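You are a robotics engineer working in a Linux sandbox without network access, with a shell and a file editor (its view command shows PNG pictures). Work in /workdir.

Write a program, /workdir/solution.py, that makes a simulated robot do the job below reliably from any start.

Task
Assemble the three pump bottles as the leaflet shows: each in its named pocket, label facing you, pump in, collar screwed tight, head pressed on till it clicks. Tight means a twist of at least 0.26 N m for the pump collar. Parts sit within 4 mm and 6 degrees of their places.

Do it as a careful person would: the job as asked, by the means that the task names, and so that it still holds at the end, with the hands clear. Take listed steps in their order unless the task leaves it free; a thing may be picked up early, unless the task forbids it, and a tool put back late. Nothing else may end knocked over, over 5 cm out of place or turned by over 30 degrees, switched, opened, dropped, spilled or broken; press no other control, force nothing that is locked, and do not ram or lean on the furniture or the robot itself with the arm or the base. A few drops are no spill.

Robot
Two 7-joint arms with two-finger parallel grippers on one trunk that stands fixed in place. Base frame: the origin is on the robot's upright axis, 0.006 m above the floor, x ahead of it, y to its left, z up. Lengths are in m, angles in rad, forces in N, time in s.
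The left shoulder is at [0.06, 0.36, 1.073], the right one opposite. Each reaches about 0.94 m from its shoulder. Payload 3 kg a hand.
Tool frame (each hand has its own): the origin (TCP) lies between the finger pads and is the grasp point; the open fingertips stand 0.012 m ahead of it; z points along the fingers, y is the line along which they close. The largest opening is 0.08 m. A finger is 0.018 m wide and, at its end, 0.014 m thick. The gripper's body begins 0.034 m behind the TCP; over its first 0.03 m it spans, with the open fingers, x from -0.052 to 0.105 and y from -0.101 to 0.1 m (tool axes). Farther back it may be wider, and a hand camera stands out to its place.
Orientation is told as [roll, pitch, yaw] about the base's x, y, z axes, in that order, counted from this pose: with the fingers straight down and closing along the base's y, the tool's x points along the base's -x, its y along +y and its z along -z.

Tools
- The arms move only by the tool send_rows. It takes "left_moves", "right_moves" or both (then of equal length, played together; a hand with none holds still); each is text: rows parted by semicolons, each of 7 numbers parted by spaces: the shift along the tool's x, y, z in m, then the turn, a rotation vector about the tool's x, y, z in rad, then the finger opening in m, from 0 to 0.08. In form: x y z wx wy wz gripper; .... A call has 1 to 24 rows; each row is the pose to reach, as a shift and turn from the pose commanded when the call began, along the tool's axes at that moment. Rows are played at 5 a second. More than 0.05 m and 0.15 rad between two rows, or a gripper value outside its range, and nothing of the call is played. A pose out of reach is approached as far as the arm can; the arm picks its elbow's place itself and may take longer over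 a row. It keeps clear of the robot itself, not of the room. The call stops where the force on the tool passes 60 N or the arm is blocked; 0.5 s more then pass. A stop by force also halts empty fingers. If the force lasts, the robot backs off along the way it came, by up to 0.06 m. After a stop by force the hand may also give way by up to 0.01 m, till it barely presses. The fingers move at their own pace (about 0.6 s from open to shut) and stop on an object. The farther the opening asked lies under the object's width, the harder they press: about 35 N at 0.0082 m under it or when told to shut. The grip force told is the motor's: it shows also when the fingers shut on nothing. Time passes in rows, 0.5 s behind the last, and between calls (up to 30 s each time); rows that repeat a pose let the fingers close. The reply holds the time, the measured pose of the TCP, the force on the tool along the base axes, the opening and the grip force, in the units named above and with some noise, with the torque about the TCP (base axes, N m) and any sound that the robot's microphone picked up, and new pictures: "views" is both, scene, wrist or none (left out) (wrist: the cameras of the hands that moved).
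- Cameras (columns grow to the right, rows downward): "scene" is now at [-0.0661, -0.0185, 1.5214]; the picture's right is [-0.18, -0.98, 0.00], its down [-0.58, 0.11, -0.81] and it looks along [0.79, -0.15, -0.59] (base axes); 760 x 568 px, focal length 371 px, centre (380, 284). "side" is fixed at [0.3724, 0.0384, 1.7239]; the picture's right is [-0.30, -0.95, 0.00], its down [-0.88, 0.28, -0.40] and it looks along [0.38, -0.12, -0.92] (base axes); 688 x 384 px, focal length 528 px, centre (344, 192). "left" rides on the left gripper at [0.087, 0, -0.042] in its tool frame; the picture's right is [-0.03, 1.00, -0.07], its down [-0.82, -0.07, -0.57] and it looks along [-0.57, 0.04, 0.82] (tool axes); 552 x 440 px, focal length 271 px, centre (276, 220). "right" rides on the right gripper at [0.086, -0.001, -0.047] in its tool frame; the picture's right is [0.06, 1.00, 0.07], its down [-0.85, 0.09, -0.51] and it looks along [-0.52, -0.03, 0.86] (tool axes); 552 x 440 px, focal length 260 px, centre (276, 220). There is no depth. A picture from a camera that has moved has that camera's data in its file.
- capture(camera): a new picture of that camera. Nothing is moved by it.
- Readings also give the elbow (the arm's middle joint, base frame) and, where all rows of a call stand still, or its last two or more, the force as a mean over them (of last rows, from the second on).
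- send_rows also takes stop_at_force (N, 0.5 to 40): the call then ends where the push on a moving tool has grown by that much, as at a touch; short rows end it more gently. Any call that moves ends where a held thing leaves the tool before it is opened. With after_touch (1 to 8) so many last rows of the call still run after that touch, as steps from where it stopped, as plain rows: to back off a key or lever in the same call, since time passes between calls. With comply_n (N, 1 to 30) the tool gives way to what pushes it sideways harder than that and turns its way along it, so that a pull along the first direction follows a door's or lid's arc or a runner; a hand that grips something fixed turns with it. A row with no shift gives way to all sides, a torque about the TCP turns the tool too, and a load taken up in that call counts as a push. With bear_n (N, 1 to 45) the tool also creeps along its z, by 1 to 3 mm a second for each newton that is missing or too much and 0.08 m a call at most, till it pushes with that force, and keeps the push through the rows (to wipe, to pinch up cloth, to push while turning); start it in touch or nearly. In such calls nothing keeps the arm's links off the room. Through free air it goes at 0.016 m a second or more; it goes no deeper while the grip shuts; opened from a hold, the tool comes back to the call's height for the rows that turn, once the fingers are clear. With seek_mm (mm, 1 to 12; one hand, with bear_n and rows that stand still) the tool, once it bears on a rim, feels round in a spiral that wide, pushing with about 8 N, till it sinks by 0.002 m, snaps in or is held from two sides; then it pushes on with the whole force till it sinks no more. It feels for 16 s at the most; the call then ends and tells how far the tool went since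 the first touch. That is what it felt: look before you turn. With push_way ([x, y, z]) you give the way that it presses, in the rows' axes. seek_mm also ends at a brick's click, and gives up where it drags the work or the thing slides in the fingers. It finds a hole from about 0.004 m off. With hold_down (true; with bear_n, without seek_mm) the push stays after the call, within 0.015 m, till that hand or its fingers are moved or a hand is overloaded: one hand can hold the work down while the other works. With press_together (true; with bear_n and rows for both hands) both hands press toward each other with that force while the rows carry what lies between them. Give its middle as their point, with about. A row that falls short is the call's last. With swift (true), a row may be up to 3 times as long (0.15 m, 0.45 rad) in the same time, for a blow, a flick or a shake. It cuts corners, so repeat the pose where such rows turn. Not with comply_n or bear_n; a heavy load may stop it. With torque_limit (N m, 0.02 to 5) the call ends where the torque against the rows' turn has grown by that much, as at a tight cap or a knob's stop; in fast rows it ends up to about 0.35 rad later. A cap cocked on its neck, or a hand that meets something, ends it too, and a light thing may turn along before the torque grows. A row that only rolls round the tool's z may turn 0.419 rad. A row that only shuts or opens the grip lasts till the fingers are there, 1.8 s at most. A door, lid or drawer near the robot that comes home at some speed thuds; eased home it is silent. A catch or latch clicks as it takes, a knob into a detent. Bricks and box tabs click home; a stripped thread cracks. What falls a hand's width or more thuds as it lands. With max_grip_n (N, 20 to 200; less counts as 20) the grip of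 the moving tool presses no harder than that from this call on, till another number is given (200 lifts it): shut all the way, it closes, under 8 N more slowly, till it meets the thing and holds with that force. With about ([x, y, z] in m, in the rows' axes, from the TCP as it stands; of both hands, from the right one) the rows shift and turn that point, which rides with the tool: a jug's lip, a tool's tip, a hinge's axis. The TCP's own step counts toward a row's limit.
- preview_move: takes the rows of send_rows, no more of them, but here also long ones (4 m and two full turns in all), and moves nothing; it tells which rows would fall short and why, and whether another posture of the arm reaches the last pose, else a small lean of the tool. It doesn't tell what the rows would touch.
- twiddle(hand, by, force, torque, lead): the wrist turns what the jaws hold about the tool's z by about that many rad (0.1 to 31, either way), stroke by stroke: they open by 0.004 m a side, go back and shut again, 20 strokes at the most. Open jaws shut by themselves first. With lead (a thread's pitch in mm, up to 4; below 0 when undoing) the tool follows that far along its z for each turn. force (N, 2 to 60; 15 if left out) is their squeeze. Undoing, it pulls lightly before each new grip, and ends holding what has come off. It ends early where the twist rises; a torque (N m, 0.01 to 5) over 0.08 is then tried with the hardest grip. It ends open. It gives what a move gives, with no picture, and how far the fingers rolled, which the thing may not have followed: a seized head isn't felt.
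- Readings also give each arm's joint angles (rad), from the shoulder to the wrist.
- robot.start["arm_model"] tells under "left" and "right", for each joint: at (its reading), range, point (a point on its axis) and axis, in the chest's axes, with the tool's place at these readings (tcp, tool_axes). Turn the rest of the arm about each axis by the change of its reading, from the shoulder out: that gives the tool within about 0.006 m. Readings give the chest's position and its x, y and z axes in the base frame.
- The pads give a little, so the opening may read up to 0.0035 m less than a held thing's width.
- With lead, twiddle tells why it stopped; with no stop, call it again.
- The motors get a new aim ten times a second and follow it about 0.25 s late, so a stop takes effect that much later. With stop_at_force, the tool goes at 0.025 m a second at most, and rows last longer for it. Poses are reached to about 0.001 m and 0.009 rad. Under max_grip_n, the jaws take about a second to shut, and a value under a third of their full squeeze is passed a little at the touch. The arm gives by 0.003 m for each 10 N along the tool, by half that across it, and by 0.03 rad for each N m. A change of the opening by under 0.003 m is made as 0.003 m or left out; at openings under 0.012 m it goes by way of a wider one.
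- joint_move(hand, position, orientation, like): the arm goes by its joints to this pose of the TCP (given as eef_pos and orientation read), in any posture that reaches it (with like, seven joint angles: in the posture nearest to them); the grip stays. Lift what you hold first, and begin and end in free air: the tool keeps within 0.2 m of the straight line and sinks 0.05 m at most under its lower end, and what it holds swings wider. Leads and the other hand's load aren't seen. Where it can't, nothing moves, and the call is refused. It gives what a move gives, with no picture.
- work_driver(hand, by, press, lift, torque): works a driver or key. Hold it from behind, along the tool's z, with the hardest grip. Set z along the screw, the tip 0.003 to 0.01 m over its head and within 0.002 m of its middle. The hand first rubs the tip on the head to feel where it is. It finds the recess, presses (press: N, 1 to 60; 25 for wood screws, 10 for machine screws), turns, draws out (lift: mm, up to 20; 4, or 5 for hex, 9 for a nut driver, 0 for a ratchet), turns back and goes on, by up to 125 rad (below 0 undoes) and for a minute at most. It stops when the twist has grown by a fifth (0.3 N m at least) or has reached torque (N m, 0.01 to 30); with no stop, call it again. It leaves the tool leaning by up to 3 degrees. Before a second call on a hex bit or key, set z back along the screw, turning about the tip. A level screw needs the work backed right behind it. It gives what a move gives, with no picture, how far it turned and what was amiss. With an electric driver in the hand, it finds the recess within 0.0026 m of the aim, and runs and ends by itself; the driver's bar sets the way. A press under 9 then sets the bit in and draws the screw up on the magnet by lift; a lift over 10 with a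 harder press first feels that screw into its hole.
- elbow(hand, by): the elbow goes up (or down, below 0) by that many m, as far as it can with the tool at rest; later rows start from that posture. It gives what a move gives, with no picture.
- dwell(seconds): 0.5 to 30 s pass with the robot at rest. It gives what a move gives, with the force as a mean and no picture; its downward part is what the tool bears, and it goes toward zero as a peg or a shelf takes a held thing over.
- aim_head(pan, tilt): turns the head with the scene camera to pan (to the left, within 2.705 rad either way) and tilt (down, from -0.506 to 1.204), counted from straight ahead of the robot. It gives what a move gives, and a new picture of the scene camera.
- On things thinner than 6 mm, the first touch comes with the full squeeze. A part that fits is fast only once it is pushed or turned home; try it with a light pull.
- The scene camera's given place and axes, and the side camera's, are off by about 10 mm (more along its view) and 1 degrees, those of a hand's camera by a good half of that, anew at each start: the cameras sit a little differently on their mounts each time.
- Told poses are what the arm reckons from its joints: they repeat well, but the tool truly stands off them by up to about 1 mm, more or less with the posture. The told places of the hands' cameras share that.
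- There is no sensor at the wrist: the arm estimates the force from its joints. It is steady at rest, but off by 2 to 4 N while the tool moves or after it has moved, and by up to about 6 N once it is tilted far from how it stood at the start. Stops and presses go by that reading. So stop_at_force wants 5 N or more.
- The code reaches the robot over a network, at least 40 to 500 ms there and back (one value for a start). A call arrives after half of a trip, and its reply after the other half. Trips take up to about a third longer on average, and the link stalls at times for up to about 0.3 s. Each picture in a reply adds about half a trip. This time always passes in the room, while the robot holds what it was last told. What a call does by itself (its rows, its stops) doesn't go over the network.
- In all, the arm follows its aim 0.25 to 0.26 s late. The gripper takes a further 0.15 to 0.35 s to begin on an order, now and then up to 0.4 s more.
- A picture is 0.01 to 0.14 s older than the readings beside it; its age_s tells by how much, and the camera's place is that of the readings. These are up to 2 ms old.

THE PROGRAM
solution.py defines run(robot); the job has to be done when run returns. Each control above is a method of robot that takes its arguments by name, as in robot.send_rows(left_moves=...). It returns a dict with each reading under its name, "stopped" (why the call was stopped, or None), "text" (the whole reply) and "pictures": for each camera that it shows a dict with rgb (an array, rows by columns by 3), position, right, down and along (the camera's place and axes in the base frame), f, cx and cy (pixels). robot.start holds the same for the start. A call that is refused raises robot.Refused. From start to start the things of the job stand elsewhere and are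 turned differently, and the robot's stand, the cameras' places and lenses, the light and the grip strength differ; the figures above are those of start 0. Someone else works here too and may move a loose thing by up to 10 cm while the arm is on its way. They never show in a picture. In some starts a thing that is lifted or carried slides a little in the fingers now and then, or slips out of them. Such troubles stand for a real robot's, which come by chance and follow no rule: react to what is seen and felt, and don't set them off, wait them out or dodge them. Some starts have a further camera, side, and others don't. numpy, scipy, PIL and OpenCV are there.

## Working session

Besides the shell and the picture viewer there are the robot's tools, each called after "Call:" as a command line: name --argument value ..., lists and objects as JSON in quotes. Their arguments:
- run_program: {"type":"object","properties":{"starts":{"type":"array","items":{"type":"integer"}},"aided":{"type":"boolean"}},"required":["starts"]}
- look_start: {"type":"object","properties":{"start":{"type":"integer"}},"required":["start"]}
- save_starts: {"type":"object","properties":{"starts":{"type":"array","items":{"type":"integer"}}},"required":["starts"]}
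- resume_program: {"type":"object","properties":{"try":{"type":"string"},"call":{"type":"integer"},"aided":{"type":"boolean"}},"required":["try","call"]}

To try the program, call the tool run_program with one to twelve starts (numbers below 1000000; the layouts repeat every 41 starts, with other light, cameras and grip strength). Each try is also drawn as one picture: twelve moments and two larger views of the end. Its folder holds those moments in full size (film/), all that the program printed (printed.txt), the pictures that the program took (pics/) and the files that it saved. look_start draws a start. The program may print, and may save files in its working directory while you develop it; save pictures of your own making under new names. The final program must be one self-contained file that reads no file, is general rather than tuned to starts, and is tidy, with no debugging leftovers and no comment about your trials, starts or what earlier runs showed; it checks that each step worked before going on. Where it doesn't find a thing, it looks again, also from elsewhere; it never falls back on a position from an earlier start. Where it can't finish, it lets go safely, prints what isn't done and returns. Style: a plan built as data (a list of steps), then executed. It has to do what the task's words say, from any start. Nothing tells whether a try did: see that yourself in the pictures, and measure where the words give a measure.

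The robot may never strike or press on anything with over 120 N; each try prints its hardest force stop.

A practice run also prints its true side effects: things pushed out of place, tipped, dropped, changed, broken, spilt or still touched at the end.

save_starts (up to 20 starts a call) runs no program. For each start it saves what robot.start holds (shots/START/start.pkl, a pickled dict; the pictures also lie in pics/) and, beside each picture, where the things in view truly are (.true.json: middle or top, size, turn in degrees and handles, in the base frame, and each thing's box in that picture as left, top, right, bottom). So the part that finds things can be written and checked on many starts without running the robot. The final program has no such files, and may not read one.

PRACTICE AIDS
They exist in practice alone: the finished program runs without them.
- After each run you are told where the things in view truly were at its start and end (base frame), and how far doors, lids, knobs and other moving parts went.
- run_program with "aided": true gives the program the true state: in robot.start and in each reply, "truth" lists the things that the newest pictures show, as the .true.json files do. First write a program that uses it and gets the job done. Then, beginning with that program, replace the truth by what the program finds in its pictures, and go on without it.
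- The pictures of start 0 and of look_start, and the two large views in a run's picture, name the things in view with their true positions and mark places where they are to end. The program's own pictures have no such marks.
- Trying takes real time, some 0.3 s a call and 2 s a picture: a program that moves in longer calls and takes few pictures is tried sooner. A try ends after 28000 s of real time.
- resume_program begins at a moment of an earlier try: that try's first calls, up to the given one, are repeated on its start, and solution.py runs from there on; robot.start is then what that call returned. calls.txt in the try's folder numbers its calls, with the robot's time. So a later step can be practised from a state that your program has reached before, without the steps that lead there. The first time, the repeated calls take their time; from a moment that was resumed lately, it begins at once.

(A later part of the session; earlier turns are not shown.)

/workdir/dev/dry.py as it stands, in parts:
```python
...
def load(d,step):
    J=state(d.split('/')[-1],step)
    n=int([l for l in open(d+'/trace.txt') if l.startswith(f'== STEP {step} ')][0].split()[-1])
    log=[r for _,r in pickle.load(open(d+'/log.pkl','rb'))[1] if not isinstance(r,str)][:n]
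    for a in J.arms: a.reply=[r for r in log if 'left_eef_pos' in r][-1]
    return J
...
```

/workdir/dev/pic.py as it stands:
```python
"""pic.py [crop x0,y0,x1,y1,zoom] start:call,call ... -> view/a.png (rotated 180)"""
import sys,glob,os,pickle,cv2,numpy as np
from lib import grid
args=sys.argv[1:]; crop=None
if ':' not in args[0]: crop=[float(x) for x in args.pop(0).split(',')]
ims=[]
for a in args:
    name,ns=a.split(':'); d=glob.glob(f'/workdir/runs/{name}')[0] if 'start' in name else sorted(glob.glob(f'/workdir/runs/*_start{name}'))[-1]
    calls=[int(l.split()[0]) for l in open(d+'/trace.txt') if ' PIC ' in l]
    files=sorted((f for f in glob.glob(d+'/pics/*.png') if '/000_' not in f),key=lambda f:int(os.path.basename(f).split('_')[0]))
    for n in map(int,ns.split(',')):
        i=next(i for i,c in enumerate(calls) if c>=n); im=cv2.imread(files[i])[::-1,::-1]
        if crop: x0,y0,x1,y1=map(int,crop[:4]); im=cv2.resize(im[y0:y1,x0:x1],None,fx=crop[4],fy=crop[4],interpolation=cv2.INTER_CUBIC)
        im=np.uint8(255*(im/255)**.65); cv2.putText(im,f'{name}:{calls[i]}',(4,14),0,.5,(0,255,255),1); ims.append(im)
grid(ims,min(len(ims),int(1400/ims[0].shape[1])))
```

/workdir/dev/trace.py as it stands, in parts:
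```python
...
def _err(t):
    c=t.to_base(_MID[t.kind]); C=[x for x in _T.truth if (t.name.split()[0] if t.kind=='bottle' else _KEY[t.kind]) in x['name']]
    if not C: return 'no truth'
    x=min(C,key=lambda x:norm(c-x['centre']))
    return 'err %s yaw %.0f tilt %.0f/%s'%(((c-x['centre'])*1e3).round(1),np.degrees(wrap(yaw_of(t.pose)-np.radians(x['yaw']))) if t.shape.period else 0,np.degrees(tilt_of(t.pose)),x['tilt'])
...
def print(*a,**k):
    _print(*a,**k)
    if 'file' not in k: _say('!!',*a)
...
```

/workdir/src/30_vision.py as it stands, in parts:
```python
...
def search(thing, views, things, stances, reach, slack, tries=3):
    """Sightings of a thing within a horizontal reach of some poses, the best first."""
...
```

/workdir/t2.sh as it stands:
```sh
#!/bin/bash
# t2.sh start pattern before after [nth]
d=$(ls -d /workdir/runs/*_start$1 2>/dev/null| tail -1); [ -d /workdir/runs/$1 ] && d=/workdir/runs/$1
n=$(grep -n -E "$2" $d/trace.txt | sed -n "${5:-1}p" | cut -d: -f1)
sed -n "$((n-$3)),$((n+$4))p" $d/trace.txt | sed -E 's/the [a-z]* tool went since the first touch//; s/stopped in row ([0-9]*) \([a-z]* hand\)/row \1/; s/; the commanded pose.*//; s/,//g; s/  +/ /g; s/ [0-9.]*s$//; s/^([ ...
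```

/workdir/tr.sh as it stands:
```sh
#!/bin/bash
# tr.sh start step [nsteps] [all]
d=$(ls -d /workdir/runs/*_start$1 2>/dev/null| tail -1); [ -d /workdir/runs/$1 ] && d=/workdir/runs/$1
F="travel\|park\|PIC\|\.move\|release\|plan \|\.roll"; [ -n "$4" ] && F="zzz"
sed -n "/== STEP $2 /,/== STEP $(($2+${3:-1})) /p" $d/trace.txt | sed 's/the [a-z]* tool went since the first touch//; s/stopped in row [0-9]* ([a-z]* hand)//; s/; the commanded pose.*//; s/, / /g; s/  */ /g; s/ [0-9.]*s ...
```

Call:
run_program --starts '[226,231,232,233,234,235]'

```text
start 226: the program ran to its end; ended at 781 s after 493 calls; force stops 4, the hardest at 64 N; side effects: none; picture: runs/032_start226/film.png
truly, at the start (base frame, m): stone bottle holder middle [0.802, 0.031, 0.758], turned 172.0 degrees; brown shampoo bottle middle [0.712, 0.442, 0.801], turned 97.0 degrees; pump with dip tube middle [0.829, -0.237, 0.822], turned -117.0 degrees; green conditioner bottle middle [0.793, 0.344, 0.801], turned -12.0 degrees; pump with dip tube middle [0.81, -0.308, 0.822], turned -173.0 degrees; blue body wash bottle middle [0.746, 0.248, 0.801], turned 106.0 degrees; pump with dip tube middle [0.791, -0.378, 0.822], turned -169.0 degrees; pump collar middle [0.784, -0.206, 0.753], turned -11.0 degrees; pump head middle [0.689, -0.182, 0.756], turned -24.0 degrees; pump collar middle [0.751, -0.272, 0.753], turned 119.0 degrees; pump head middle [0.697, -0.289, 0.756], turned -154.0 degrees; pump collar middle [0.74, -0.358, 0.753], turned 113.0 degrees; pump head middle [0.647, -0.341, 0.756], turned -49.0 degrees; pump tray middle [0.749, -0.291, 0.799], turned -105.0 degrees; bottle tray middle [0.764, 0.345, 0.748], turned -82.0 degrees
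truly, at the end (base frame, m): stone bottle holder middle [0.653, 0.041, 0.758], turned -90.0 degrees; brown shampoo bottle middle [0.653, 0.123, 0.806], turned -90.0 degrees; pump with dip tube middle [0.653, -0.04, 0.828], turned -95.0 degrees; green conditioner bottle middle [0.653, 0.041, 0.806], turned -90.0 degrees; pump with dip tube middle [0.653, 0.041, 0.828], turned -150.0 degrees; blue body wash bottle middle [0.653, -0.04, 0.806], turned -90.0 degrees; pump with dip tube middle [0.653, 0.123, 0.828], turned -132.0 degrees; pump collar middle [0.653, -0.04, 0.859], turned 62.0 degrees; pump head middle [0.641, -0.04, 0.9], turned -91.0 degrees; pump collar middle [0.653, 0.123, 0.859], turned 171.0 degrees; pump head middle [0.641, 0.123, 0.9], turned -90.0 degrees; pump collar middle [0.653, 0.041, 0.859], turned 173.0 degrees; pump head middle [0.641, 0.041, 0.9], turned -90.0 degrees
Trying to screw the right collar tight: the hand was stopped on the collar.
The three bottles are assembled.
clock 781.3 calls 493 cpu 60

start 231: the program ran to its end; ended at 200 s after 99 calls; force stops 0; side effects: none; picture: runs/032_start231/film.png
truly, at the start (base frame, m): stone bottle holder middle [0.805, 0.124, 0.758], turned 53.0 degrees; brown shampoo bottle middle [0.661, 0.472, 0.806], turned 139.0 degrees; pump with dip tube middle [0.826, -0.152, 0.829], turned 47.0 degrees; green conditioner bottle middle [0.668, 0.331, 0.806], turned -112.0 degrees; pump with dip tube middle [0.828, -0.232, 0.829], turned 176.0 degrees; blue body wash bottle middle [0.759, 0.383, 0.806], turned 4.0 degrees; pump with dip tube middle [0.83, -0.313, 0.829], turned 166.0 degrees; pump collar middle [0.751, -0.144, 0.753], turned 2.0 degrees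; pump head middle [0.665, -0.166, 0.756], turned 96.0 degrees; pump collar middle [0.765, -0.227, 0.753], turned -35.0 degrees; pump head middle [0.675, -0.219, 0.756], turned 130.0 degrees; pump collar middle [0.757, -0.294, 0.753], turned 1.0 degrees; pump head middle [0.69, -0.304, 0.756], turned 74.0 degrees; bottle tray middle [0.704, 0.388, 0.747], turned -83.0 degrees; pump tray middle [0.759, -0.234, 0.803], turned -89.0 degrees
truly, at the end (base frame, m): stone bottle holder middle [0.66, 0.076, 0.758], turned -87.0 degrees; brown shampoo bottle middle [0.661, 0.472, 0.806], turned 139.0 degrees; pump with dip tube middle [0.826, -0.152, 0.829], turned 47.0 degrees; green conditioner bottle middle [0.679, 0.348, 0.772], turned 170.0 degrees; pump with dip tube middle [0.828, -0.232, 0.829], turned 176.0 degrees; blue body wash bottle middle [0.664, -0.014, 0.812], turned -86.0 degrees; pump with dip tube middle [0.83, -0.313, 0.829], turned 166.0 degrees; pump collar middle [0.751, -0.144, 0.753], turned 2.0 degrees; pump head middle [0.665, -0.166, 0.756], turned 96.0 degrees; pump collar middle [0.765, -0.227, 0.753], turned -35.0 degrees; pump head middle [0.675, -0.219, 0.756], turned 130.0 degrees; pump collar middle [0.757, -0.294, 0.753], turned 1.0 degrees; pump head middle [0.69, -0.304, 0.756], turned 74.0 degrees
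Trying to stand the middle bottle in its pocket: the green bottle slipped out of the fingers.
Trying to stand the middle bottle in its pocket: the green bottle is not to be found.
Trying to stand the middle bottle in its pocket: the green bottle is not to be found.
Trying to stand the middle bottle in its pocket: the green bottle is not to be found.
Trying to stand the middle bottle in its pocket: the green bottle is not to be found.
Not done: stand the middle bottle in its pocket; stand the left bottle in its pocket; put the left pump in; put the middle pump in; put the right pump in; lay the left collar on; screw the left collar tight; lay the middle collar on; screw the middle collar tight; lay the right collar on; screw the right collar tight; put the left head on; press the left head home; point the left spout to the front; put the middle head on; press the middle head home; point the middle spout to the front; put the right head on; press the right head home; point the right spout to the front; check the finished set.
clock 199.9 calls 99 cpu 36

start 232: the program ran to its end; ended at 1013 s after 507 calls; force stops 3, the hardest at 60 N; side effects: pump head on the floor; picture: runs/032_start232/film.png
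truly, at the start (base frame, m): stone bottle holder middle [0.758, 0.249, 0.748], turned 157.0 degrees; brown shampoo bottle middle [0.754, 0.548, 0.79], turned -31.0 degrees; pump with dip tube middle [0.761, -0.009, 0.809], turned 82.0 degrees; green conditioner bottle middle [0.649, 0.607, 0.79], turned 97.0 degrees; pump with dip tube middle [0.773, -0.078, 0.809], turned 144.0 degrees; blue body wash bottle middle [0.635, 0.461, 0.79], turned 97.0 degrees; pump with dip tube middle [0.785, -0.147, 0.809], turned -22.0 degrees; pump collar middle [0.713, -0.012, 0.743], turned -73.0 degrees; pump head middle [0.615, -0.044, 0.746], turned 25.0 degrees; pump collar middle [0.708, -0.074, 0.743], turned -36.0 degrees; pump head middle [0.645, -0.121, 0.746], turned -144.0 degrees; pump collar middle [0.733, -0.146, 0.743], turned 141.0 degrees; pump head middle [0.664, -0.168, 0.746], turned -47.0 degrees; pump tray middle [0.713, -0.088, 0.787], turned -80.0 degrees; bottle tray middle [0.709, 0.537, 0.739], turned -95.0 degrees
truly, at the end (base frame, m): stone bottle holder middle [0.627, 0.164, 0.748], turned -84.0 degrees; brown shampoo bottle middle [0.62, 0.242, 0.794], turned -84.0 degrees; pump with dip tube middle [0.62, 0.242, 0.815], turned 117.0 degrees; green conditioner bottle middle [0.628, 0.164, 0.794], turned -84.0 degrees; pump with dip tube middle [0.635, 0.085, 0.815], turned 168.0 degrees; blue body wash bottle middle [0.635, 0.086, 0.794], turned -85.0 degrees; pump with dip tube middle [0.628, 0.165, 0.815], turned 15.0 degrees; pump collar middle [0.635, 0.086, 0.845], turned -52.0 degrees; pump head middle [0.616, 0.164, 0.884], turned -85.0 degrees; pump collar middle [0.62, 0.242, 0.845], turned -3.0 degrees; pump head middle [0.497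, 0.245, 0.001], turned 69.0 degrees; pump collar middle [0.628, 0.164, 0.845], turned -111.0 degrees; pump head middle [0.608, 0.238, 0.884], turned -69.0 degrees
Trying to screw the right collar tight: the hand was stopped on the collar.
Trying to put the left head on: the first head does not sit in its place.
Trying to put the left head on: the first head is not to be found.
Trying to put the left head on: no hand can bring the first head to its place.
Trying to put the left head on: the second head does not sit in its place.
Trying to put the right head on: no hand can bring the first head to its place.
Trying to put the right head on: no hand can bring the first head to its place.
Trying to put the right head on: no hand can bring the first head to its place.
Trying to put the right head on: no hand can bring the first head to its place.
Trying to put the right head on: no hand can bring the first head to its place.
Not done: put the right head on; press the right head home; point the right spout to the front; check the finished set.
clock 1013.4 calls 507 cpu 390

start 233: the program ran to its end; ended at 780 s after 479 calls; force stops 0; side effects: none; picture: runs/032_start233/film.png
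truly, at the start (base frame, m): stone bottle holder middle [0.745, 0.139, 0.763], turned -176.0 degrees; brown shampoo bottle middle [0.688, 0.337, 0.805], turned -170.0 degrees; pump with dip tube middle [0.733, -0.118, 0.825], turned -7.0 degrees; green conditioner bottle middle [0.718, 0.492, 0.805], turned -4.0 degrees; pump with dip tube middle [0.735, -0.187, 0.825], turned -88.0 degrees; blue body wash bottle middle [0.787, 0.385, 0.805], turned -155.0 degrees; pump with dip tube middle [0.736, -0.257, 0.825], turned 144.0 degrees; pump collar middle [0.662, -0.121, 0.759], turned 138.0 degrees; pump head middle [0.583, -0.115, 0.761], turned -89.0 degrees; pump collar middle [0.674, -0.209, 0.759], turned -115.0 degrees; pump head middle [0.595, -0.172, 0.761], turned 30.0 degrees; pump collar middle [0.676, -0.276, 0.759], turned -8.0 degrees; pump head middle [0.585, -0.269, 0.761], turned -116.0 degrees; pump tray middle [0.674, -0.189, 0.802], turned -89.0 degrees; bottle tray middle [0.749, 0.42, 0.754], turned -101.0 degrees
truly, at the end (base frame, m): stone bottle holder middle [0.612, 0.101, 0.763], turned -90.0 degrees; brown shampoo bottle middle [0.612, 0.18, 0.81], turned -90.0 degrees; pump with dip tube middle [0.612, 0.179, 0.83], turned 19.0 degrees; green conditioner bottle middle [0.612, 0.102, 0.81], turned -90.0 degrees; pump with dip tube middle [0.612, 0.101, 0.83], turned -57.0 degrees; blue body wash bottle middle [0.612, 0.023, 0.81], turned -90.0 degrees; pump with dip tube middle [0.612, 0.023, 0.83], turned 149.0 degrees; pump collar middle [0.612, 0.18, 0.86], turned 153.0 degrees; pump head middle [0.6, 0.179, 0.899], turned -90.0 degrees; pump collar middle [0.612, 0.102, 0.86], turned -93.0 degrees; pump head middle [0.6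, 0.023, 0.899], turned -90.0 degrees; pump collar middle [0.612, 0.024, 0.86], turned -56.0 degrees; pump head middle [0.6, 0.101, 0.899], turned -90.0 degrees
The three bottles are assembled.
clock 779.5 calls 479 cpu 88

start 234: the program ran to its end; ended at 927 s after 498 calls; force stops 0; side effects: none; picture: runs/032_start234/film.png
truly, at the start (base frame, m): stone bottle holder middle [0.738, 0.106, 0.765], turned 11.0 degrees; brown shampoo bottle middle [0.658, 0.458, 0.807], turned -23.0 degrees; pump with dip tube middle [0.745, -0.095, 0.827], turned -103.0 degrees; green conditioner bottle middle [0.788, 0.453, 0.807], turned 20.0 degrees; pump with dip tube middle [0.757, -0.165, 0.827], turned -155.0 degrees; blue body wash bottle middle [0.739, 0.348, 0.807], turned 178.0 degrees; pump with dip tube middle [0.769, -0.234, 0.827], turned -83.0 degrees; pump collar middle [0.685, -0.09, 0.76], turned -65.0 degrees; pump head middle [0.602, -0.125, 0.763], turned 23.0 degrees; pump collar middle [0.706, -0.166, 0.76], turned 49.0 degrees; pump head middle [0.639, -0.176, 0.763], turned 26.0 degrees; pump collar middle [0.689, -0.234, 0.76], turned -120.0 degrees; pump head middle [0.625, -0.246, 0.763], turned 116.0 degrees; pump tray middle [0.696, -0.175, 0.804], turned -80.0 degrees; bottle tray middle [0.727, 0.435, 0.756], turned -64.0 degrees
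truly, at the end (base frame, m): stone bottle holder middle [0.602, 0.11, 0.765], turned -86.0 degrees; brown shampoo bottle middle [0.597, 0.189, 0.812], turned -87.0 degrees; pump with dip tube middle [0.607, 0.031, 0.832], turned -86.0 degrees; green conditioner bottle middle [0.603, 0.11, 0.812], turned -86.0 degrees; pump with dip tube middle [0.597, 0.189, 0.832], turned -113.0 degrees; blue body wash bottle middle [0.607, 0.031, 0.812], turned -86.0 degrees; pump with dip tube middle [0.602, 0.11, 0.832], turned -63.0 degrees; pump collar middle [0.607, 0.031, 0.863], turned -42.0 degrees; pump head middle [0.595, 0.03, 0.901], turned -87.0 degrees; pump collar middle [0.603, 0.11, 0.863], turned 108.0 degrees; pump head middle [0.585, 0.189, 0.902], turned -88.0 degrees; pump collar middle [0.597, 0.189, 0.863], turned -66.0 degrees; pump head middle [0.59, 0.109, 0.902], turned -87.0 degrees
Trying to lay the right collar on: the fingers did not close on the second collar.
The three bottles are assembled.
clock 926.8 calls 498 cpu 78

start 235: the program ran to its end; ended at 831 s after 519 calls; force stops 0; side effects: none; picture: runs/032_start235/film.png
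truly, at the start (base frame, m): stone bottle holder middle [0.778, 0.181, 0.748], turned -154.0 degrees; brown shampoo bottle middle [0.802, 0.478, 0.791], turned 33.0 degrees; pump with dip tube middle [0.758, -0.056, 0.811], turned -96.0 degrees; green conditioner bottle middle [0.685, 0.425, 0.791], turned 160.0 degrees; pump with dip tube middle [0.767, -0.128, 0.811], turned 85.0 degrees; blue body wash bottle middle [0.764, 0.557, 0.791], turned 76.0 degrees; pump with dip tube middle [0.777, -0.199, 0.811], turned -76.0 degrees; pump collar middle [0.691, -0.04, 0.743], turned 139.0 degrees; pump head middle [0.64, -0.051, 0.746], turned -54.0 degrees; pump collar middle [0.715, -0.118, 0.743], turned -94.0 degrees; pump head middle [0.628, -0.146, 0.746], turned -59.0 degrees; pump collar middle [0.702, -0.189, 0.743], turned -84.0 degrees; pump head middle [0.657, -0.227, 0.746], turned -46.0 degrees; pump tray middle [0.705, -0.136, 0.788], turned -82.0 degrees; bottle tray middle [0.766, 0.484, 0.739], turned -118.0 degrees
truly, at the end (base frame, m): stone bottle holder middle [0.613, 0.138, 0.748], turned -94.0 degrees; brown shampoo bottle middle [0.618, 0.22, 0.796], turned -94.0 degrees; pump with dip tube middle [0.607, 0.057, 0.817], turned -85.0 degrees; green conditioner bottle middle [0.613, 0.139, 0.796], turned -94.0 degrees; pump with dip tube middle [0.619, 0.22, 0.817], turned 120.0 degrees; blue body wash bottle middle [0.607, 0.058, 0.796], turned -94.0 degrees; pump with dip tube middle [0.613, 0.139, 0.817], turned -52.0 degrees; pump collar middle [0.607, 0.058, 0.848], turned -160.0 degrees; pump head middle [0.595, 0.058, 0.888], turned -95.0 degrees; pump collar middle [0.613, 0.139, 0.848], turned -47.0 degrees; pump head middle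 [0.606, 0.221, 0.888], turned -94.0 degrees; pump collar middle [0.618, 0.22, 0.848], turned -36.0 degrees; pump head middle [0.601, 0.14, 0.888], turned -94.0 degrees
Trying to set the holder with its name plates to the front: the fingers did not close on the holder.
The three bottles are assembled.
clock 830.8 calls 519 cpu 77
```

```bash
cd /workdir && ./t2.sh 231 "slipped" 7 8; ./tr.sh 232 14 3 | sed -E 's/ no truth//; s/(\[| |-)0\./\1./g' | cut -c1-150 | head -90
```

```text
70 PIC left take.approach.picture
 spot green bottle True .79 moved [-.3 .2 . ] .9 no truth
71 l take.move [.6678 .3314 .9399] [-.003 .002 -.391] F [.2 .2 -.3] M -.01 w .0491 0
72 l reach.feel [.6683 .3322 .8696] [-.003 .004 -.391] F [-.3 1.1 .3] M -.16 w .0491 0
73 l take.grip [.6685 .3321 .87] [.0 -.006 -.391] F [-.4 2.2 .8] M -.14 w .029 63
74 l take.move [.6683 .3314 .9101] [.0 -.004 -.391] F [.3 -1.2 -1.8] M -.05 w .0288 64
75 l travel.move [.6641 .1996 .9299] [.002 .0 -.161] F [-.7 -1.5 -.1] M -.04 w .0 48 row 6: the held thing left the tool
!! Trying to stand the middle bottle in its pocket: the green bottle slipped out of the fingers.
76 l release [.6645 .1997 .93] [.002 .0 -.161] F [-.4 1.2 1.3] M -.18 w .026 0
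77 l feel [.6641 .2004 1.0002] [.002 .0 -.161] F [1.0 1.0 .7] M -.14 w .026 0
78 l travel.move [.6053 .15 1.0054] [-.004 .084 .6] F [1.6 .5 -.3] M -.12 w .0801 0
79 PIC left find.look.picture
80 l travel.move [.5964 .2352 1.0068] [-.001 .08 -.602] F [-1.0 .5 -.5] M -.21 w .0801 0
81 PIC left find.look.picture
 spot green bottle False .22 moved [. . .] .0 no truth
!! Trying to stand the middle bottle in its pocket: the green bottle is not to be found.
== STEP 14 put the left head on after call 393
395 spot first head True .76 moved [. . .] .0
397 685.3 l take.reach.feel [.6511 -.1296 .7525] [.002 .005 -.426] F [.0 .0 -.4] M .17 w .0323 0
398 686.5 l bring.take.grip [.6513 -.1296 .7528] [.002 .003 -.426] F [.1 .2 -.5] M .15 w .0218 65
401 inhand first head .56 [-. -. .1] [ . . -.]
401 spot holder True .73 moved [.3 .2 . ] -.1
401 spot brown bottle True .72 moved [.5 .7 . ] .0
404 696.8 l put.feel_for_stem.feel [.6172 .2453 .8997] [.005 .002 .602] F [.3 -.2 .5] M .05 w .0218 65 TOUCH
406 699.8 l put.feel_for_stem.feel [.6193 .2423 .8992] [-.002 .005 .6] F [-.5 1.0 -.2] M .02 w .0218 65 TOUCH
407 702.9 l put.shove.feel [.6198 .242 .8984] [-.01 .0 .6] F [-1.0 1.1 3.4] M -.06 w .0218 65 TOUCH
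410 spot holder True .62 moved [ .6 -.3 . ] -.3
 axis first head .07 [-.3 .1 6.5] -.2
411 707.7 l put.let_go.feel [.6195 .2425 .8983] [-.002 -.002 .599] F [.2 .1 -.6] M -.06 w .0479 0
412 708.7 l put.let_go.feel [.6129 .2371 .8978] [-.011 .002 .6] F [.9 -.6 -1.4] M -.13 w .0479 0
414 spot holder True .63 moved [ . -.1 . ] .0
 axis first head .07 [-. .2 7.2] 2.5
415 712.0 l put.let_go.feel [.6197 .2419 .8989] [-.011 .002 .6] F [.9 .2 -.6] M -.04 w .0479 0
416 713.0 l put.let_go.feel [.6264 .247 .8979] [-.011 .002 .6] F [.3 .1 .5] M .01 w .0479 0
418 spot holder True .62 moved [-. .3 . ] -.0
 axis first head .07 [-.2 .1 6.3] -2.8
!! Trying to put the left head on: the first head does not sit in its place.
419 718.4 l back_off.feel [.6202 .2417 .9861] [-.011 .002 .6] F [.5 .3 -.7] M .0 w .0479 0
423 spot holder True .60 moved [ .1 -.6 . ] -.0
 axis first head .00 [.3 .1 7.3] -2.1
427 spot first head False .40 moved [. . .] .0
!! Trying to put the left head on: the first head is not to be found.
428 739.8 l back_off.feel [.564 .2763 1.0588] [-.002 .127 -.599] F [.6 .7 -1.1] M .01 w .0799 0
432 spot holder True .59 moved [-. .4 . ] -.1
 axis first head .00 [.2 .2 6.9] -1.3
436 spot first head True .45 moved [ -44.8 32.2 -138.3] 81.1
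!! Trying to put the left head on: no hand can bring the first head to its place.
437 785.0 l back_off.feel [.5546 .2526 1.0578] [-.002 .129 -.201] F [.3 .3 -1.9] M .08 w .0799 0
441 spot second head True .69 moved [-. -. .] -.0
443 800.1 r take.reach.feel [.6716 -.1602 .7533] [.0 -.298 .74] F [.7 -.9 1.1] M .22 w .032 0
444 801.6 r bring.take.grip [.6715 -.1602 .7532] [.0 -.298 .74] F [.6 -.9 1.2] M .22 w .0218 66
447 inhand second head .40 [ . . -.] [ . -. .]
447 spot holder True .72 moved [-.2 .6 . ] -.1
447 spot brown bottle True .79 moved [.7 .3 . ] .0
450 812.4 r put.feel_for_stem.feel [.6203 .2472 .8992] [.003 -.295 .084] F [.9 .9 1.6] M .07 w .0218 65 TOUCH
452 815.5 r put.feel_for_stem.feel [.6203 .2416 .8983] [.003 -.295 .084] F [.3 -1.0 1.9] M .28 w .0218 65 TOUCH
453 820.2 r put.shove.feel [.6193 .2419 .8907] [.007 -.305 .084] F [.3 -.7 3.1] M .09 w .0218 65 heard: snap TOUCH
456 spot holder True .68 moved [-.3 .2 . ] .2
 axis second head .16 [-.3 .7 6.9] .7
457 825.3 r put.let_go.feel [.6191 .2419 .8906] [.007 -.305 .084] F [-.3 .1 -.1] M .23 w .0479 0
458 826.3 r put.let_go.feel [.6115 .2407 .8879] [.007 -.305 .084] F [.2 -.1 -.4] M .1 w .0479 0
460 spot holder True .67 moved [-.4 .2 . ] .3
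 axis second head .18 [-.1 .4 6.4] .7
461 829.5 r put.let_go.feel [.6192 .2418 .8907] [.007 -.305 .084] F [.7 -.1 .9] M .19 w .0479 0
462 830.7 r put.let_go.feel [.6264 .2422 .8926] [.007 -.305 .084] F [.1 .3 1.0] M .11 w .0479 0
464 spot holder True .66 moved [ .3 -. . ] -.2
 axis second head .19 [-.4 .5 6.6] 1.0
!! Trying to put the left head on: the second head does not sit in its place.
465 836.0 r back_off.feel [.6193 .2422 .9791] [.007 -.305 .084] F [-.2 -.8 .4] M .16 w .0479 0
471 spot holder True .66 moved [ .7 -.6 . ] -.1
 axis second head .67 [-. .2 .3] 13.6
== STEP 15 press the left head home after call 471
474 853.7 l press_head.feel [.6209 .2405 .9067] [-.003 -.004 .096] F [-2.0 -.3 -.1] M -.13 w .0 49 TOUCH
475 856.7 l press_head.shove.feel [.6214 .2407 .9064] [.0 -.005 .096] F [-.9 .0 4.5] M .14 w .0 49 TOUCH
477 spot holder True .70 moved [-.5 -. . ] .0
 axis second head .60 [-. .2 .5] -2.2
== STEP 16 point the left spout to the front after call 477
== STEP 17 put the middle head on after call 477
```

```bash
cd /workdir/dev && python pic.py 150,60,400,330,1.8 232:401,410,441,447,456,477
```

```text
(no output)
```

View /workdir/view/a.png

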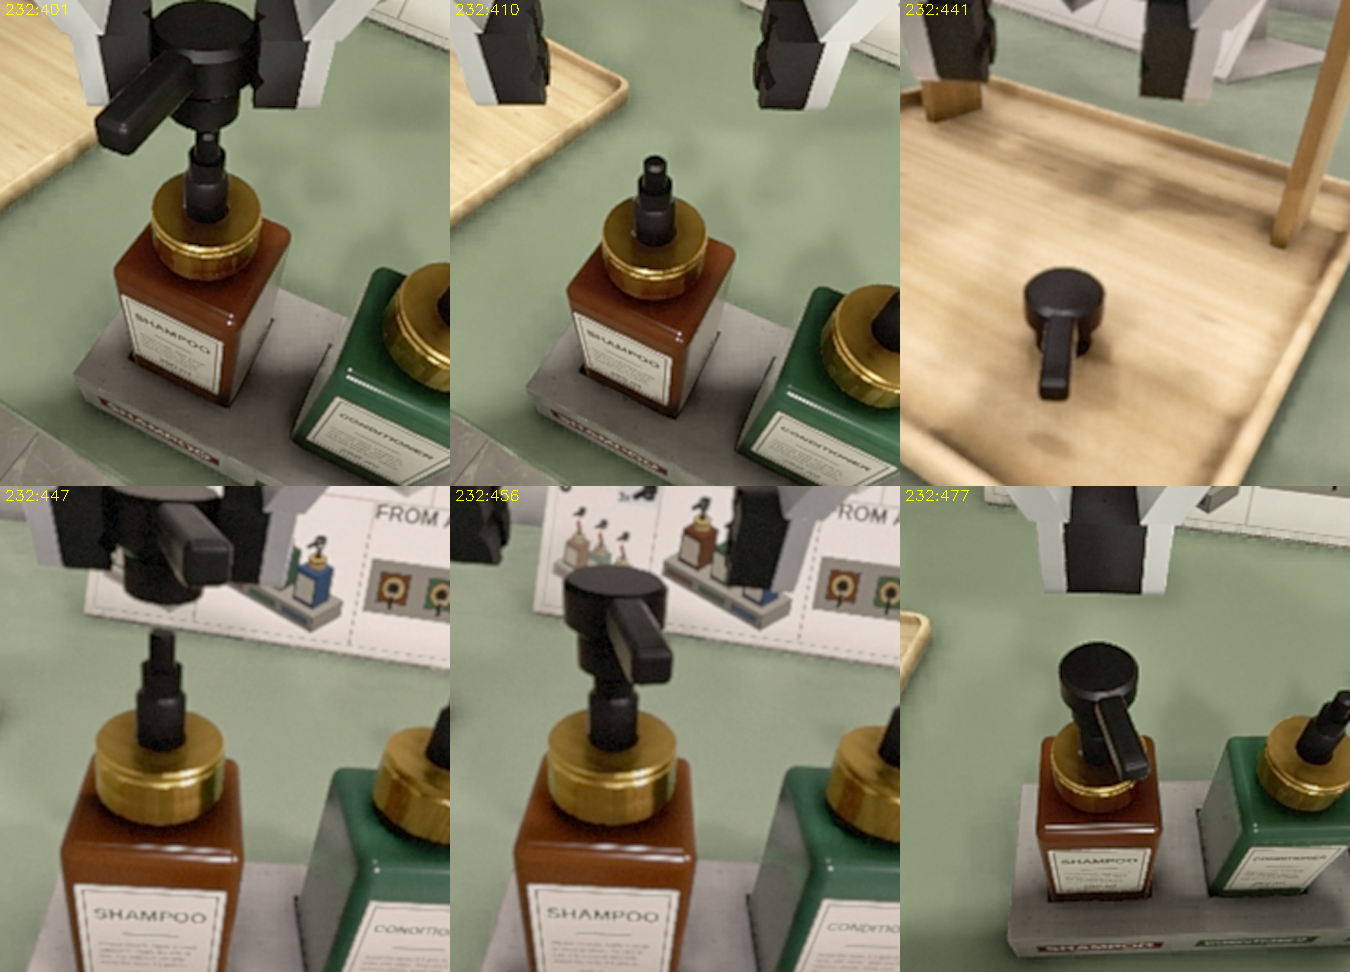

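```bash
cd /workdir/dev && cat > fs.py <<'E'
import glob,re,sys,numpy as np
rows=[]
for f in sorted(glob.glob('/workdir/runs/'+sys.argv[1]+'*/trace.txt')):
    zs=[];ih=''
    for l in open(f):
        if 'inhand' in l: ih=' '.join(l.split()[3:]).split('no truth')[0].split('err')[0]
        m=re.search(r'\[([-\d.]+), ([-\d.]+), ([-\d.]+)\]',l)
        if 'feel_for_stem.feel' in l: zs.append(float(m[3])*1e3)
        elif 'put.shove' in l and zs:
            rows.append((f.split('/')[3],l.split()[0],np.round(zs[0]-np.array(zs[1:]),1).tolist(),round(zs[0]-float(m[3])*1e3,1),'snap' in l,re.search(r' w [\d.]+ (\d+)',l)[1],ih)); zs=[]
        elif l.startswith(('!!','==')): zs=[]
print(len(rows))
import collections
print('last drop when snapped',sorted(collections.Counter(r[2][-1] for r in rows if r[4]).items()))
print('other drops',sorted(collections.Counter(d for r in rows for d in r[2][:-1]).items()))
print('tries',sorted(collections.Counter(len(r[2]) for r in rows).items()))
print('sink',sorted(collections.Counter(round(r[3]) for r in rows if r[4]).items()))
for r in rows:
    if not r[4]: print(*r)
E
python fs.py '0[23]'
```

```text
67
last drop when snapped [(0.3, 1), (0.4, 1), (0.5, 1), (0.6, 1), (0.7, 3), (0.9, 2), (1.1, 5), (1.2, 4), (1.3, 4), (1.5, 4), (1.6, 10), (1.7, 1), (1.8, 5), (1.9, 2), (2.0, 2), (2.1, 3), (2.2, 2), (2.3, 1), (2.5, 1), (2.6, 2), (2.7, 1), (2.8, 2), (3.4, 1), (3.7, 1), (4.0, 1), (4.4, 2), (4.5, 1), (4.6, 1)]
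other drops [(-0.1, 1), (0.0, 1)]
tries [(1, 66), (3, 1)]
sink [(8, 17), (9, 29), (10, 10), (12, 2), (13, 6), (17, 1)]
029_start215 458 [0.4] 7.0 False 36 0.46 [-0.1 0.6 -0.6] [-0. 0. 0.] 
032_start232 407 [0.5] 1.3 False 65 0.56 [-0. -0. 0.1] [ 0. 0. -0.] 
```

```bash
cd /workdir/dev && cat >> fs.py <<'E'
import itertools
if len(sys.argv)>2:
  for k,g in itertools.groupby(rows,key=lambda r:r[0]):
    g=list(g); print(k,g[0][5],[(r[2][-1],r[3]) for r in g])
E
python fs.py '0[23]' 1 | tail -n +8; cd ..; ./t2.sh 029_start215 "^458 " 9 22 | cut -c1-150
```

```text
024_start201 64 [(1.6, 9.7)]
024_start208 32 [(2.5, 8.5), (4.0, 8.6), (1.6, 8.8)]
026_start209 48 [(2.1, 9.3), (1.6, 9.4), (2.6, 9.4)]
027_start206 51 [(0.6, 8.8), (0.3, 8.6), (1.2, 8.5)]
027_start210 60 [(1.1, 9.1), (2.3, 9.3), (1.6, 9.8)]
027_start212 34 [(0.7, 13.4), (1.3, 17.0), (0.7, 11.8)]
027_start213 40 [(1.1, 9.4), (2.2, 13.2), (2.8, 10.5)]
029_start207 65 [(2.0, 8.8), (1.8, 8.8), (2.1, 9.5)]
029_start214 60 [(1.2, 8.7), (1.8, 8.5), (1.5, 8.4)]
029_start215 36 [(0.4, 12.2), (0.4, 7.0), (0.7, 12.8)]
029_start217 32 [(1.6, 9.6), (4.6, 9.3), (2.2, 9.4)]
029_start218 51 [(1.6, 8.9), (1.3, 8.6), (1.8, 9.2)]
029_start219 37 [(1.5, 9.7), (1.6, 12.6), (1.7, 12.6)]
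031_start211 33 [(1.1, 9.1), (1.6, 12.7), (2.7, 9.9)]
031_start227 44 [(4.4, 8.5), (4.5, 8.1), (1.6, 8.5)]
031_start228 63 [(1.9, 9.0), (1.2, 8.9), (1.8, 9.3)]
031_start229 49 [(1.6, 8.4), (2.0, 8.6), (1.2, 8.3)]
031_start230 44 [(0.5, 9.5), (0.9, 9.6), (3.4, 9.6)]
032_start226 51 [(1.1, 8.5), (1.5, 8.8), (1.8, 8.7)]
032_start232 65 [(0.5, 1.3), (0.9, 8.5), (1.3, 8.3)]
032_start233 43 [(1.1, 8.3), (1.3, 8.7), (2.8, 8.4)]
032_start234 55 [(2.6, 8.5), (1.5, 9.1), (1.9, 8.3)]
032_start235 59 [(2.1, 8.8), (4.4, 8.5), (3.7, 8.9)]
452 PIC right put.present.picture
 inhand third head .46 [-.1 .6 -.6] [-. . .] err [.1 .4 1.9] yaw -0 tilt 0/0
 spot holder True .77 moved [-.1 . . ] .4 err [.9 1.3 .3] yaw -0 tilt 0/0
 spot green bottle True .82 moved [ .4 -.1 . ] .0 err [1.4 1.2 .8] yaw 1 tilt 0/0
453 r settle.move [.6603 .0196 .9192] [-.002 -.098 .471] F [.0 .5 -.7] M -.03 w .0219 36
454 r feel_for_stem.move [.6592 .0249 .9171] [-.003 -.098 .48] F [.8 -.9 -1.4] M -.03 w .0219 36
455 r feel_for_stem.feel [.6591 .0251 .9115] [-.002 -.098 .48] F [.3 .0 -.2] M -.06 w .0219 35 TOUCH
456 r feel_for_stem.move [.6602 .0196 .9144] [.007 -.101 .471] F [.3 1.1 -.2] M -.02 w .0219 36
457 r feel_for_stem.feel [.6609 .0197 .9111] [.005 -.101 .471] F [1.1 .6 1.4] M .04 w .0219 36 TOUCH
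458 r shove.feel [.6634 .0214 .9045] [.003 -.129 .471] F [-.6 -.3 4.9] M .09 w .0219 36 TOUCH
459 r let_go.release [.6632 .0215 .9044] [.003 -.127 .471] F [.3 -.2 .1] M .09 w .0481 0
460 r let_go.move [.6631 .0214 .9208] [.003 -.129 .471] F [.7 -.2 -1.9] M -.09 w .0481 0
461 PIC right put.let_go.picture
 spot holder True .68 moved [-.1 .4 . ] -.1 err [.8 1.7 .3] yaw -1 tilt 0/0
 axis third head .26 [ . -. .] -3.2 err [-2. .7 -7.2] yaw -2 tilt 0/16
462 r let_go.feel [.6634 .0214 .9033] [.001 -.127 .471] F [.8 .5 .3] M .15 w .0481 0
463 r let_go.feel [.6565 .0179 .903] [.004 -.129 .471] F [.9 .4 -.3] M .01 w .0481 0
464 r let_go.move [.6631 .021 .922] [.004 -.129 .471] F [.6 -.8 -2.1] M -.1 w .0481 0
465 PIC right put.let_go.picture
 spot holder True .68 moved [-.1 -. . ] .0 err [.7 1.7 .3] yaw -0 tilt 0/0
 axis third head .30 [ . -. 7.6] -4.8 err [-2.1 1. .4] yaw -3 tilt 0/16
466 r let_go.feel [.6632 .0215 .9044] [.002 -.129 .471] F [-.9 -.4 -.9] M .05 w .0481 0
467 r let_go.feel [.6703 .0251 .9053] [.003 -.127 .472] F [1.8 -.6 -.3] M -.04 w .0481 0
468 r let_go.move [.6634 .021 .9223] [.003 -.127 .472] F [1.1 -.6 -1.3] M -.1 w .0481 0
469 PIC right put.let_go.picture
 spot holder True .68 moved [-.2 .3 . ] -.1 err [.5 1.9 .3] yaw -1 tilt 0/0
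 axis third head .29 [-. . 8.] -3.9 err [-2.3 1.1 .8] yaw -2 tilt 0/16
!! Trying to put the middle head on: the third head does not sit in its place.
470 r feel [.6632 .0207 .9922] [.003 -.127 .472] F [.8 -.2 -.4] M .14 w .0481 0
471 r travel.move [.5705 -.0364 1.0647] [.0 -.21 .471] F [1.3 1.5 -1.1] M .06 w .0799 0
472 PIC right look_from_front.look.picture
473 r travel.move [.5868 .0512 1.0813] [.002 -.061 -.532] F [1.1 1.2 1.0] M .08 w .0799 0
```

View /workdir/runs/032_start231/film.png

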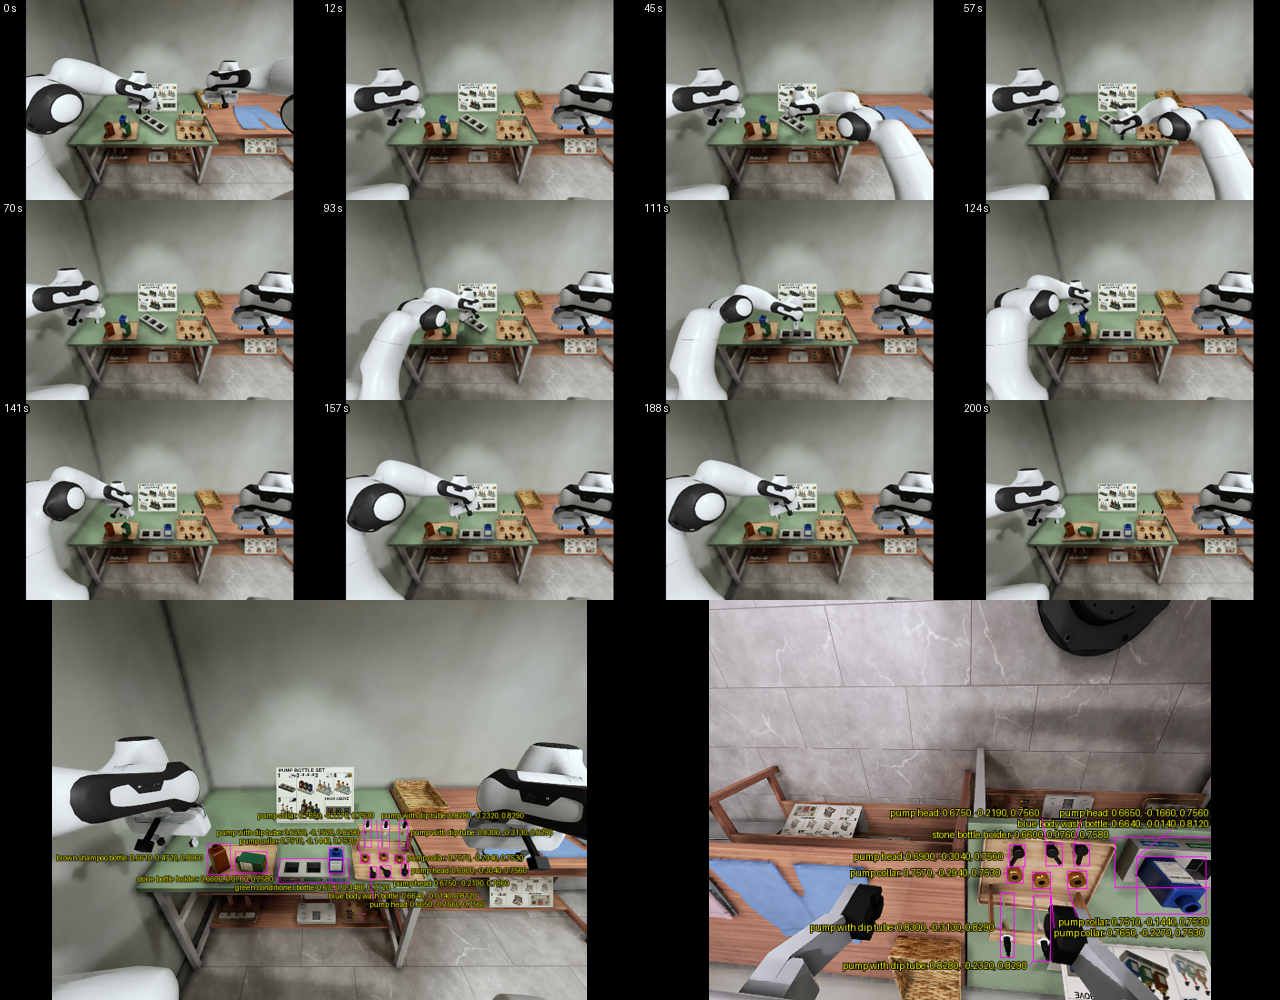

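```bash
cd /workdir && python - <<'E'
import pickle
s,log=pickle.load(open('runs/032_start231/log.pkl','rb'))
print(log[74][1]['text'][:400]); print([k for k in log[74][1]])
s,log=pickle.load(open('runs/032_start232/log.pkl','rb'))
print({k:v for k,v in log[452][1].items() if k in('heard','stopped')}, log[452][1]['text'][-300:])
E
sed -n 72,77p runs/032_start231/calls.txt | cut -c1-700
```

```text
clock: 150.5
left_eef_pos: [0.6641, 0.1996, 0.9299]
left_orientation: [0.002, 0.0, -0.161]
left_ft_force: [-0.7, -1.5, -0.1]
left_moment: [0.12, -0.15, -0.04]
left_width: 0.0
left_finger_force: 47.6
left_joint angles: [0.031, 0.403, 0.244, 1.913, -0.131, 0.84, 0.185]
left_elbow: [0.2569, 0.3339, 1.3321]
right_eef_pos: [0.4199, -0.4203, 1.0996]
right_orientation: [0.0, 0.0, -0.002]
right_ft_force: 
['stopped', 'text', 'clock', 'left_eef_pos', 'left_orientation', 'left_ft_force', 'left_moment', 'left_width', 'left_finger_force', 'left_joint angles', 'left_elbow', 'right_eef_pos', 'right_orientation', 'right_ft_force', 'right_moment', 'right_width', 'right_finger_force', 'right_joint angles', 'right_elbow', "left joints allow a turn about the tool's z of", 'chest position', 'chest axes', 'head pan, tilt', 'stopped in row 6 (left hand)', 'pictures']
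{'stopped': "stopped in row 21 (right hand): the force on the tool changed by as much as was asked; the commanded pose now lies on the row's line, as far along as the tool got", 'heard': 'snap'} [1.0, 0.0, 0.0001], [0.0, 1.0, 0.0], [-0.0001, 0.0, 1.0]]
head pan, tilt: [0.206, 0.754]
heard: snap
stops so far: 3, the hardest at 60 N
stopped in row 21 (right hand): the force on the tool changed by as much as was asked; the commanded pose now lies on the row's line, as far along as the tool got
72 145.5 s send_rows
73 147.2 s send_rows
74 148.7 s send_rows
75 150.5 s send_rows
76 151.7 s send_rows
77 155.1 s send_rows
```

```bash
cd /workdir && python - <<'E'
import pickle,numpy as np
np.set_printoptions(precision=3,suppress=True)
s,log=pickle.load(open('runs/032_start231/log.pkl','rb'))
m=s['arm_model']['left']
for k in m: print(k,np.array(m[k]).tolist())
print(log[74][1]["left joints allow a turn about the tool's z of"])
E
cat dev/lib.py | head -60
```

```text
at [0.21188, 0.16895, 0.1323, 1.96507, -0.02601, 1.0088, 0.35605]
range [[-2.86234, 2.86234], [-1.72788, 1.72788], [-2.86234, 2.86234], [0.10472, 3.03687], [-2.86234, 2.86234], [-0.57596, 3.12414], [-3.64774, 2.07694]]
point [[0.06, 0.36, 0.0], [0.06, 0.36, 0.0], [0.1119, 0.3488, 0.3115], [0.1885, 0.3212, 0.2978], [0.535, 0.1946, 0.1631], [0.535, 0.1946, 0.1631], [0.6175, 0.1639, 0.0561]]
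axis [[0.0, 0.0, -1.0], [0.2103, 0.9776, 0.0], [-0.1644, 0.0354, -0.9858], [0.3356, 0.9418, -0.0222], [-0.7933, 0.2952, 0.5325], [0.3487, 0.9372, -0.0001], [-0.0005, 0.0003, 1.0]]
slides [False, False, False, False, False, False, False]
tcp [0.6176, 0.1638, -0.0439]
tool_axes [[-1.0, 0.0001, -0.0005], [0.0001, 1.0, -0.0003], [0.0005, -0.0003, -1.0]]
[4.363, -2.094]
import sys,glob,pickle,numpy as np,cv2,types
np.set_printoptions(precision=4,suppress=True,linewidth=170)
def load(*names):
    m=types.ModuleType('S'); sys.modules['S']=m
    for f in sorted(glob.glob('/workdir/src/*.py')):
        if not names or any(n in f for n in names): exec(compile(open(f).read(),f,'exec'),m.__dict__)
    return m
def runs(pat='01[89]'): return sorted(glob.glob(f'/workdir/runs/{pat}_start*/data.pkl'))
class FakeArm:
    def __init__(s,S,side,mount): s.S=S; s.side=side; s.told_mount=mount; s.mount_error=np.zeros(6); s.width=.08; s.held=None; s.balance=None
    @property
    def mount(s): return s.told_mount@s.S.pose(s.mount_error[:3],s.mount_error[3:])
def true_things(S,T):
    h=[t for t in T if 'holder' in t['name']][0]; k=h['size'][0]/.26; tz=(h['centre'][2]-.018*k+h['foot_top_z'][0]+h['foot_top_z'][1]-.036*k)/3
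    out=[]
    for t in T:
        n=t['name']; x,y,z=t['centre']; a=np.radians(t['yaw'])
        if 'holder' in n: sh,z,n=S.HOLDER,tz,'holder'
        elif n.endswith('bottle'): sh,z,n=S.BOTTLES[n.split()[0]],z-.058*k,n.split()[0]+' bottle'
        elif 'dip' in n: sh,z,n=S.PUMP,tz+.12*k,'pump'
        elif 'collar' in n: sh,z,n=S.COLLAR,tz+.005*k,'collar'
        elif 'head' in n: sh,z,n=S.HEAD,tz+.005*k,'head'; x,y=np.array([x,y])+.01275*k*np.array([-np.sin(a),np.cos(a)])
        elif n=='pump tray': sh,z=S.PUMP_TRAY,tz
        else: continue
        out.append(S.Thing(n,sh,S.upright(x,y,z,a),k))
    return out
def dataset(S,f):
    d=pickle.load(open(f,'rb')); arms={}; V=[]
    for l in d['log'][1::-1]+d['log'][2:]:
        a=arms.setdefault(l['side'],FakeArm(S,l['side'],l['mount'])); a.width=l['width']
        v=S.View(a,l['pic']); v.tag=l['tag']; v.rgb=l['pic']['rgb']; V.append(v)
    V[:2]=V[1::-1]
    return arms,V,true_things(S,d['things']),d
def overlay(S,v,things,allt=None,s=3,crop=None,size=None):
    im=cv2.resize(v.rgb[...,::-1],None,fx=s,fy=s,interpolation=cv2.INTER_CUBIC)
    for t in things:
        p=v.edges(t,allt or things)["point"]
        for q in v.project(p): cv2.circle(im,tuple(int(round(c)) for c in (q+.5)*s-.5),1,(255,0,255),-1)
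    if crop is not None:
        c=(v.project(np.array(crop))*s).astype(int); w,h=size
        im=cv2.getRectSubPix(im,(w,h),(float(np.clip(c[0],0,im.shape[1]-1)),float(np.clip(c[1],0,im.shape[0]-1))))
    return cv2.rotate(im,cv2.ROTATE_180)
def grid(ims,cols,out='/workdir/view/a.png'):
    ims=list(ims)
    while len(ims)%cols: ims.append(np.zeros_like(ims[0]))
    cv2.imwrite(out,np.vstack([np.hstack(ims[i:i+cols]) for i in range(0,len(ims),cols)]))
def calibrated(S,f):
    arms,V,T,d=dataset(S,f); m,P=pickle.load(open(f.replace('data','cal'),'rb'))
    for s in arms: arms[s].mount_error=m[s]
    for t,(p,k) in zip(T,P): t.pose,t.scale=p,k
    return arms,V,T,d
```

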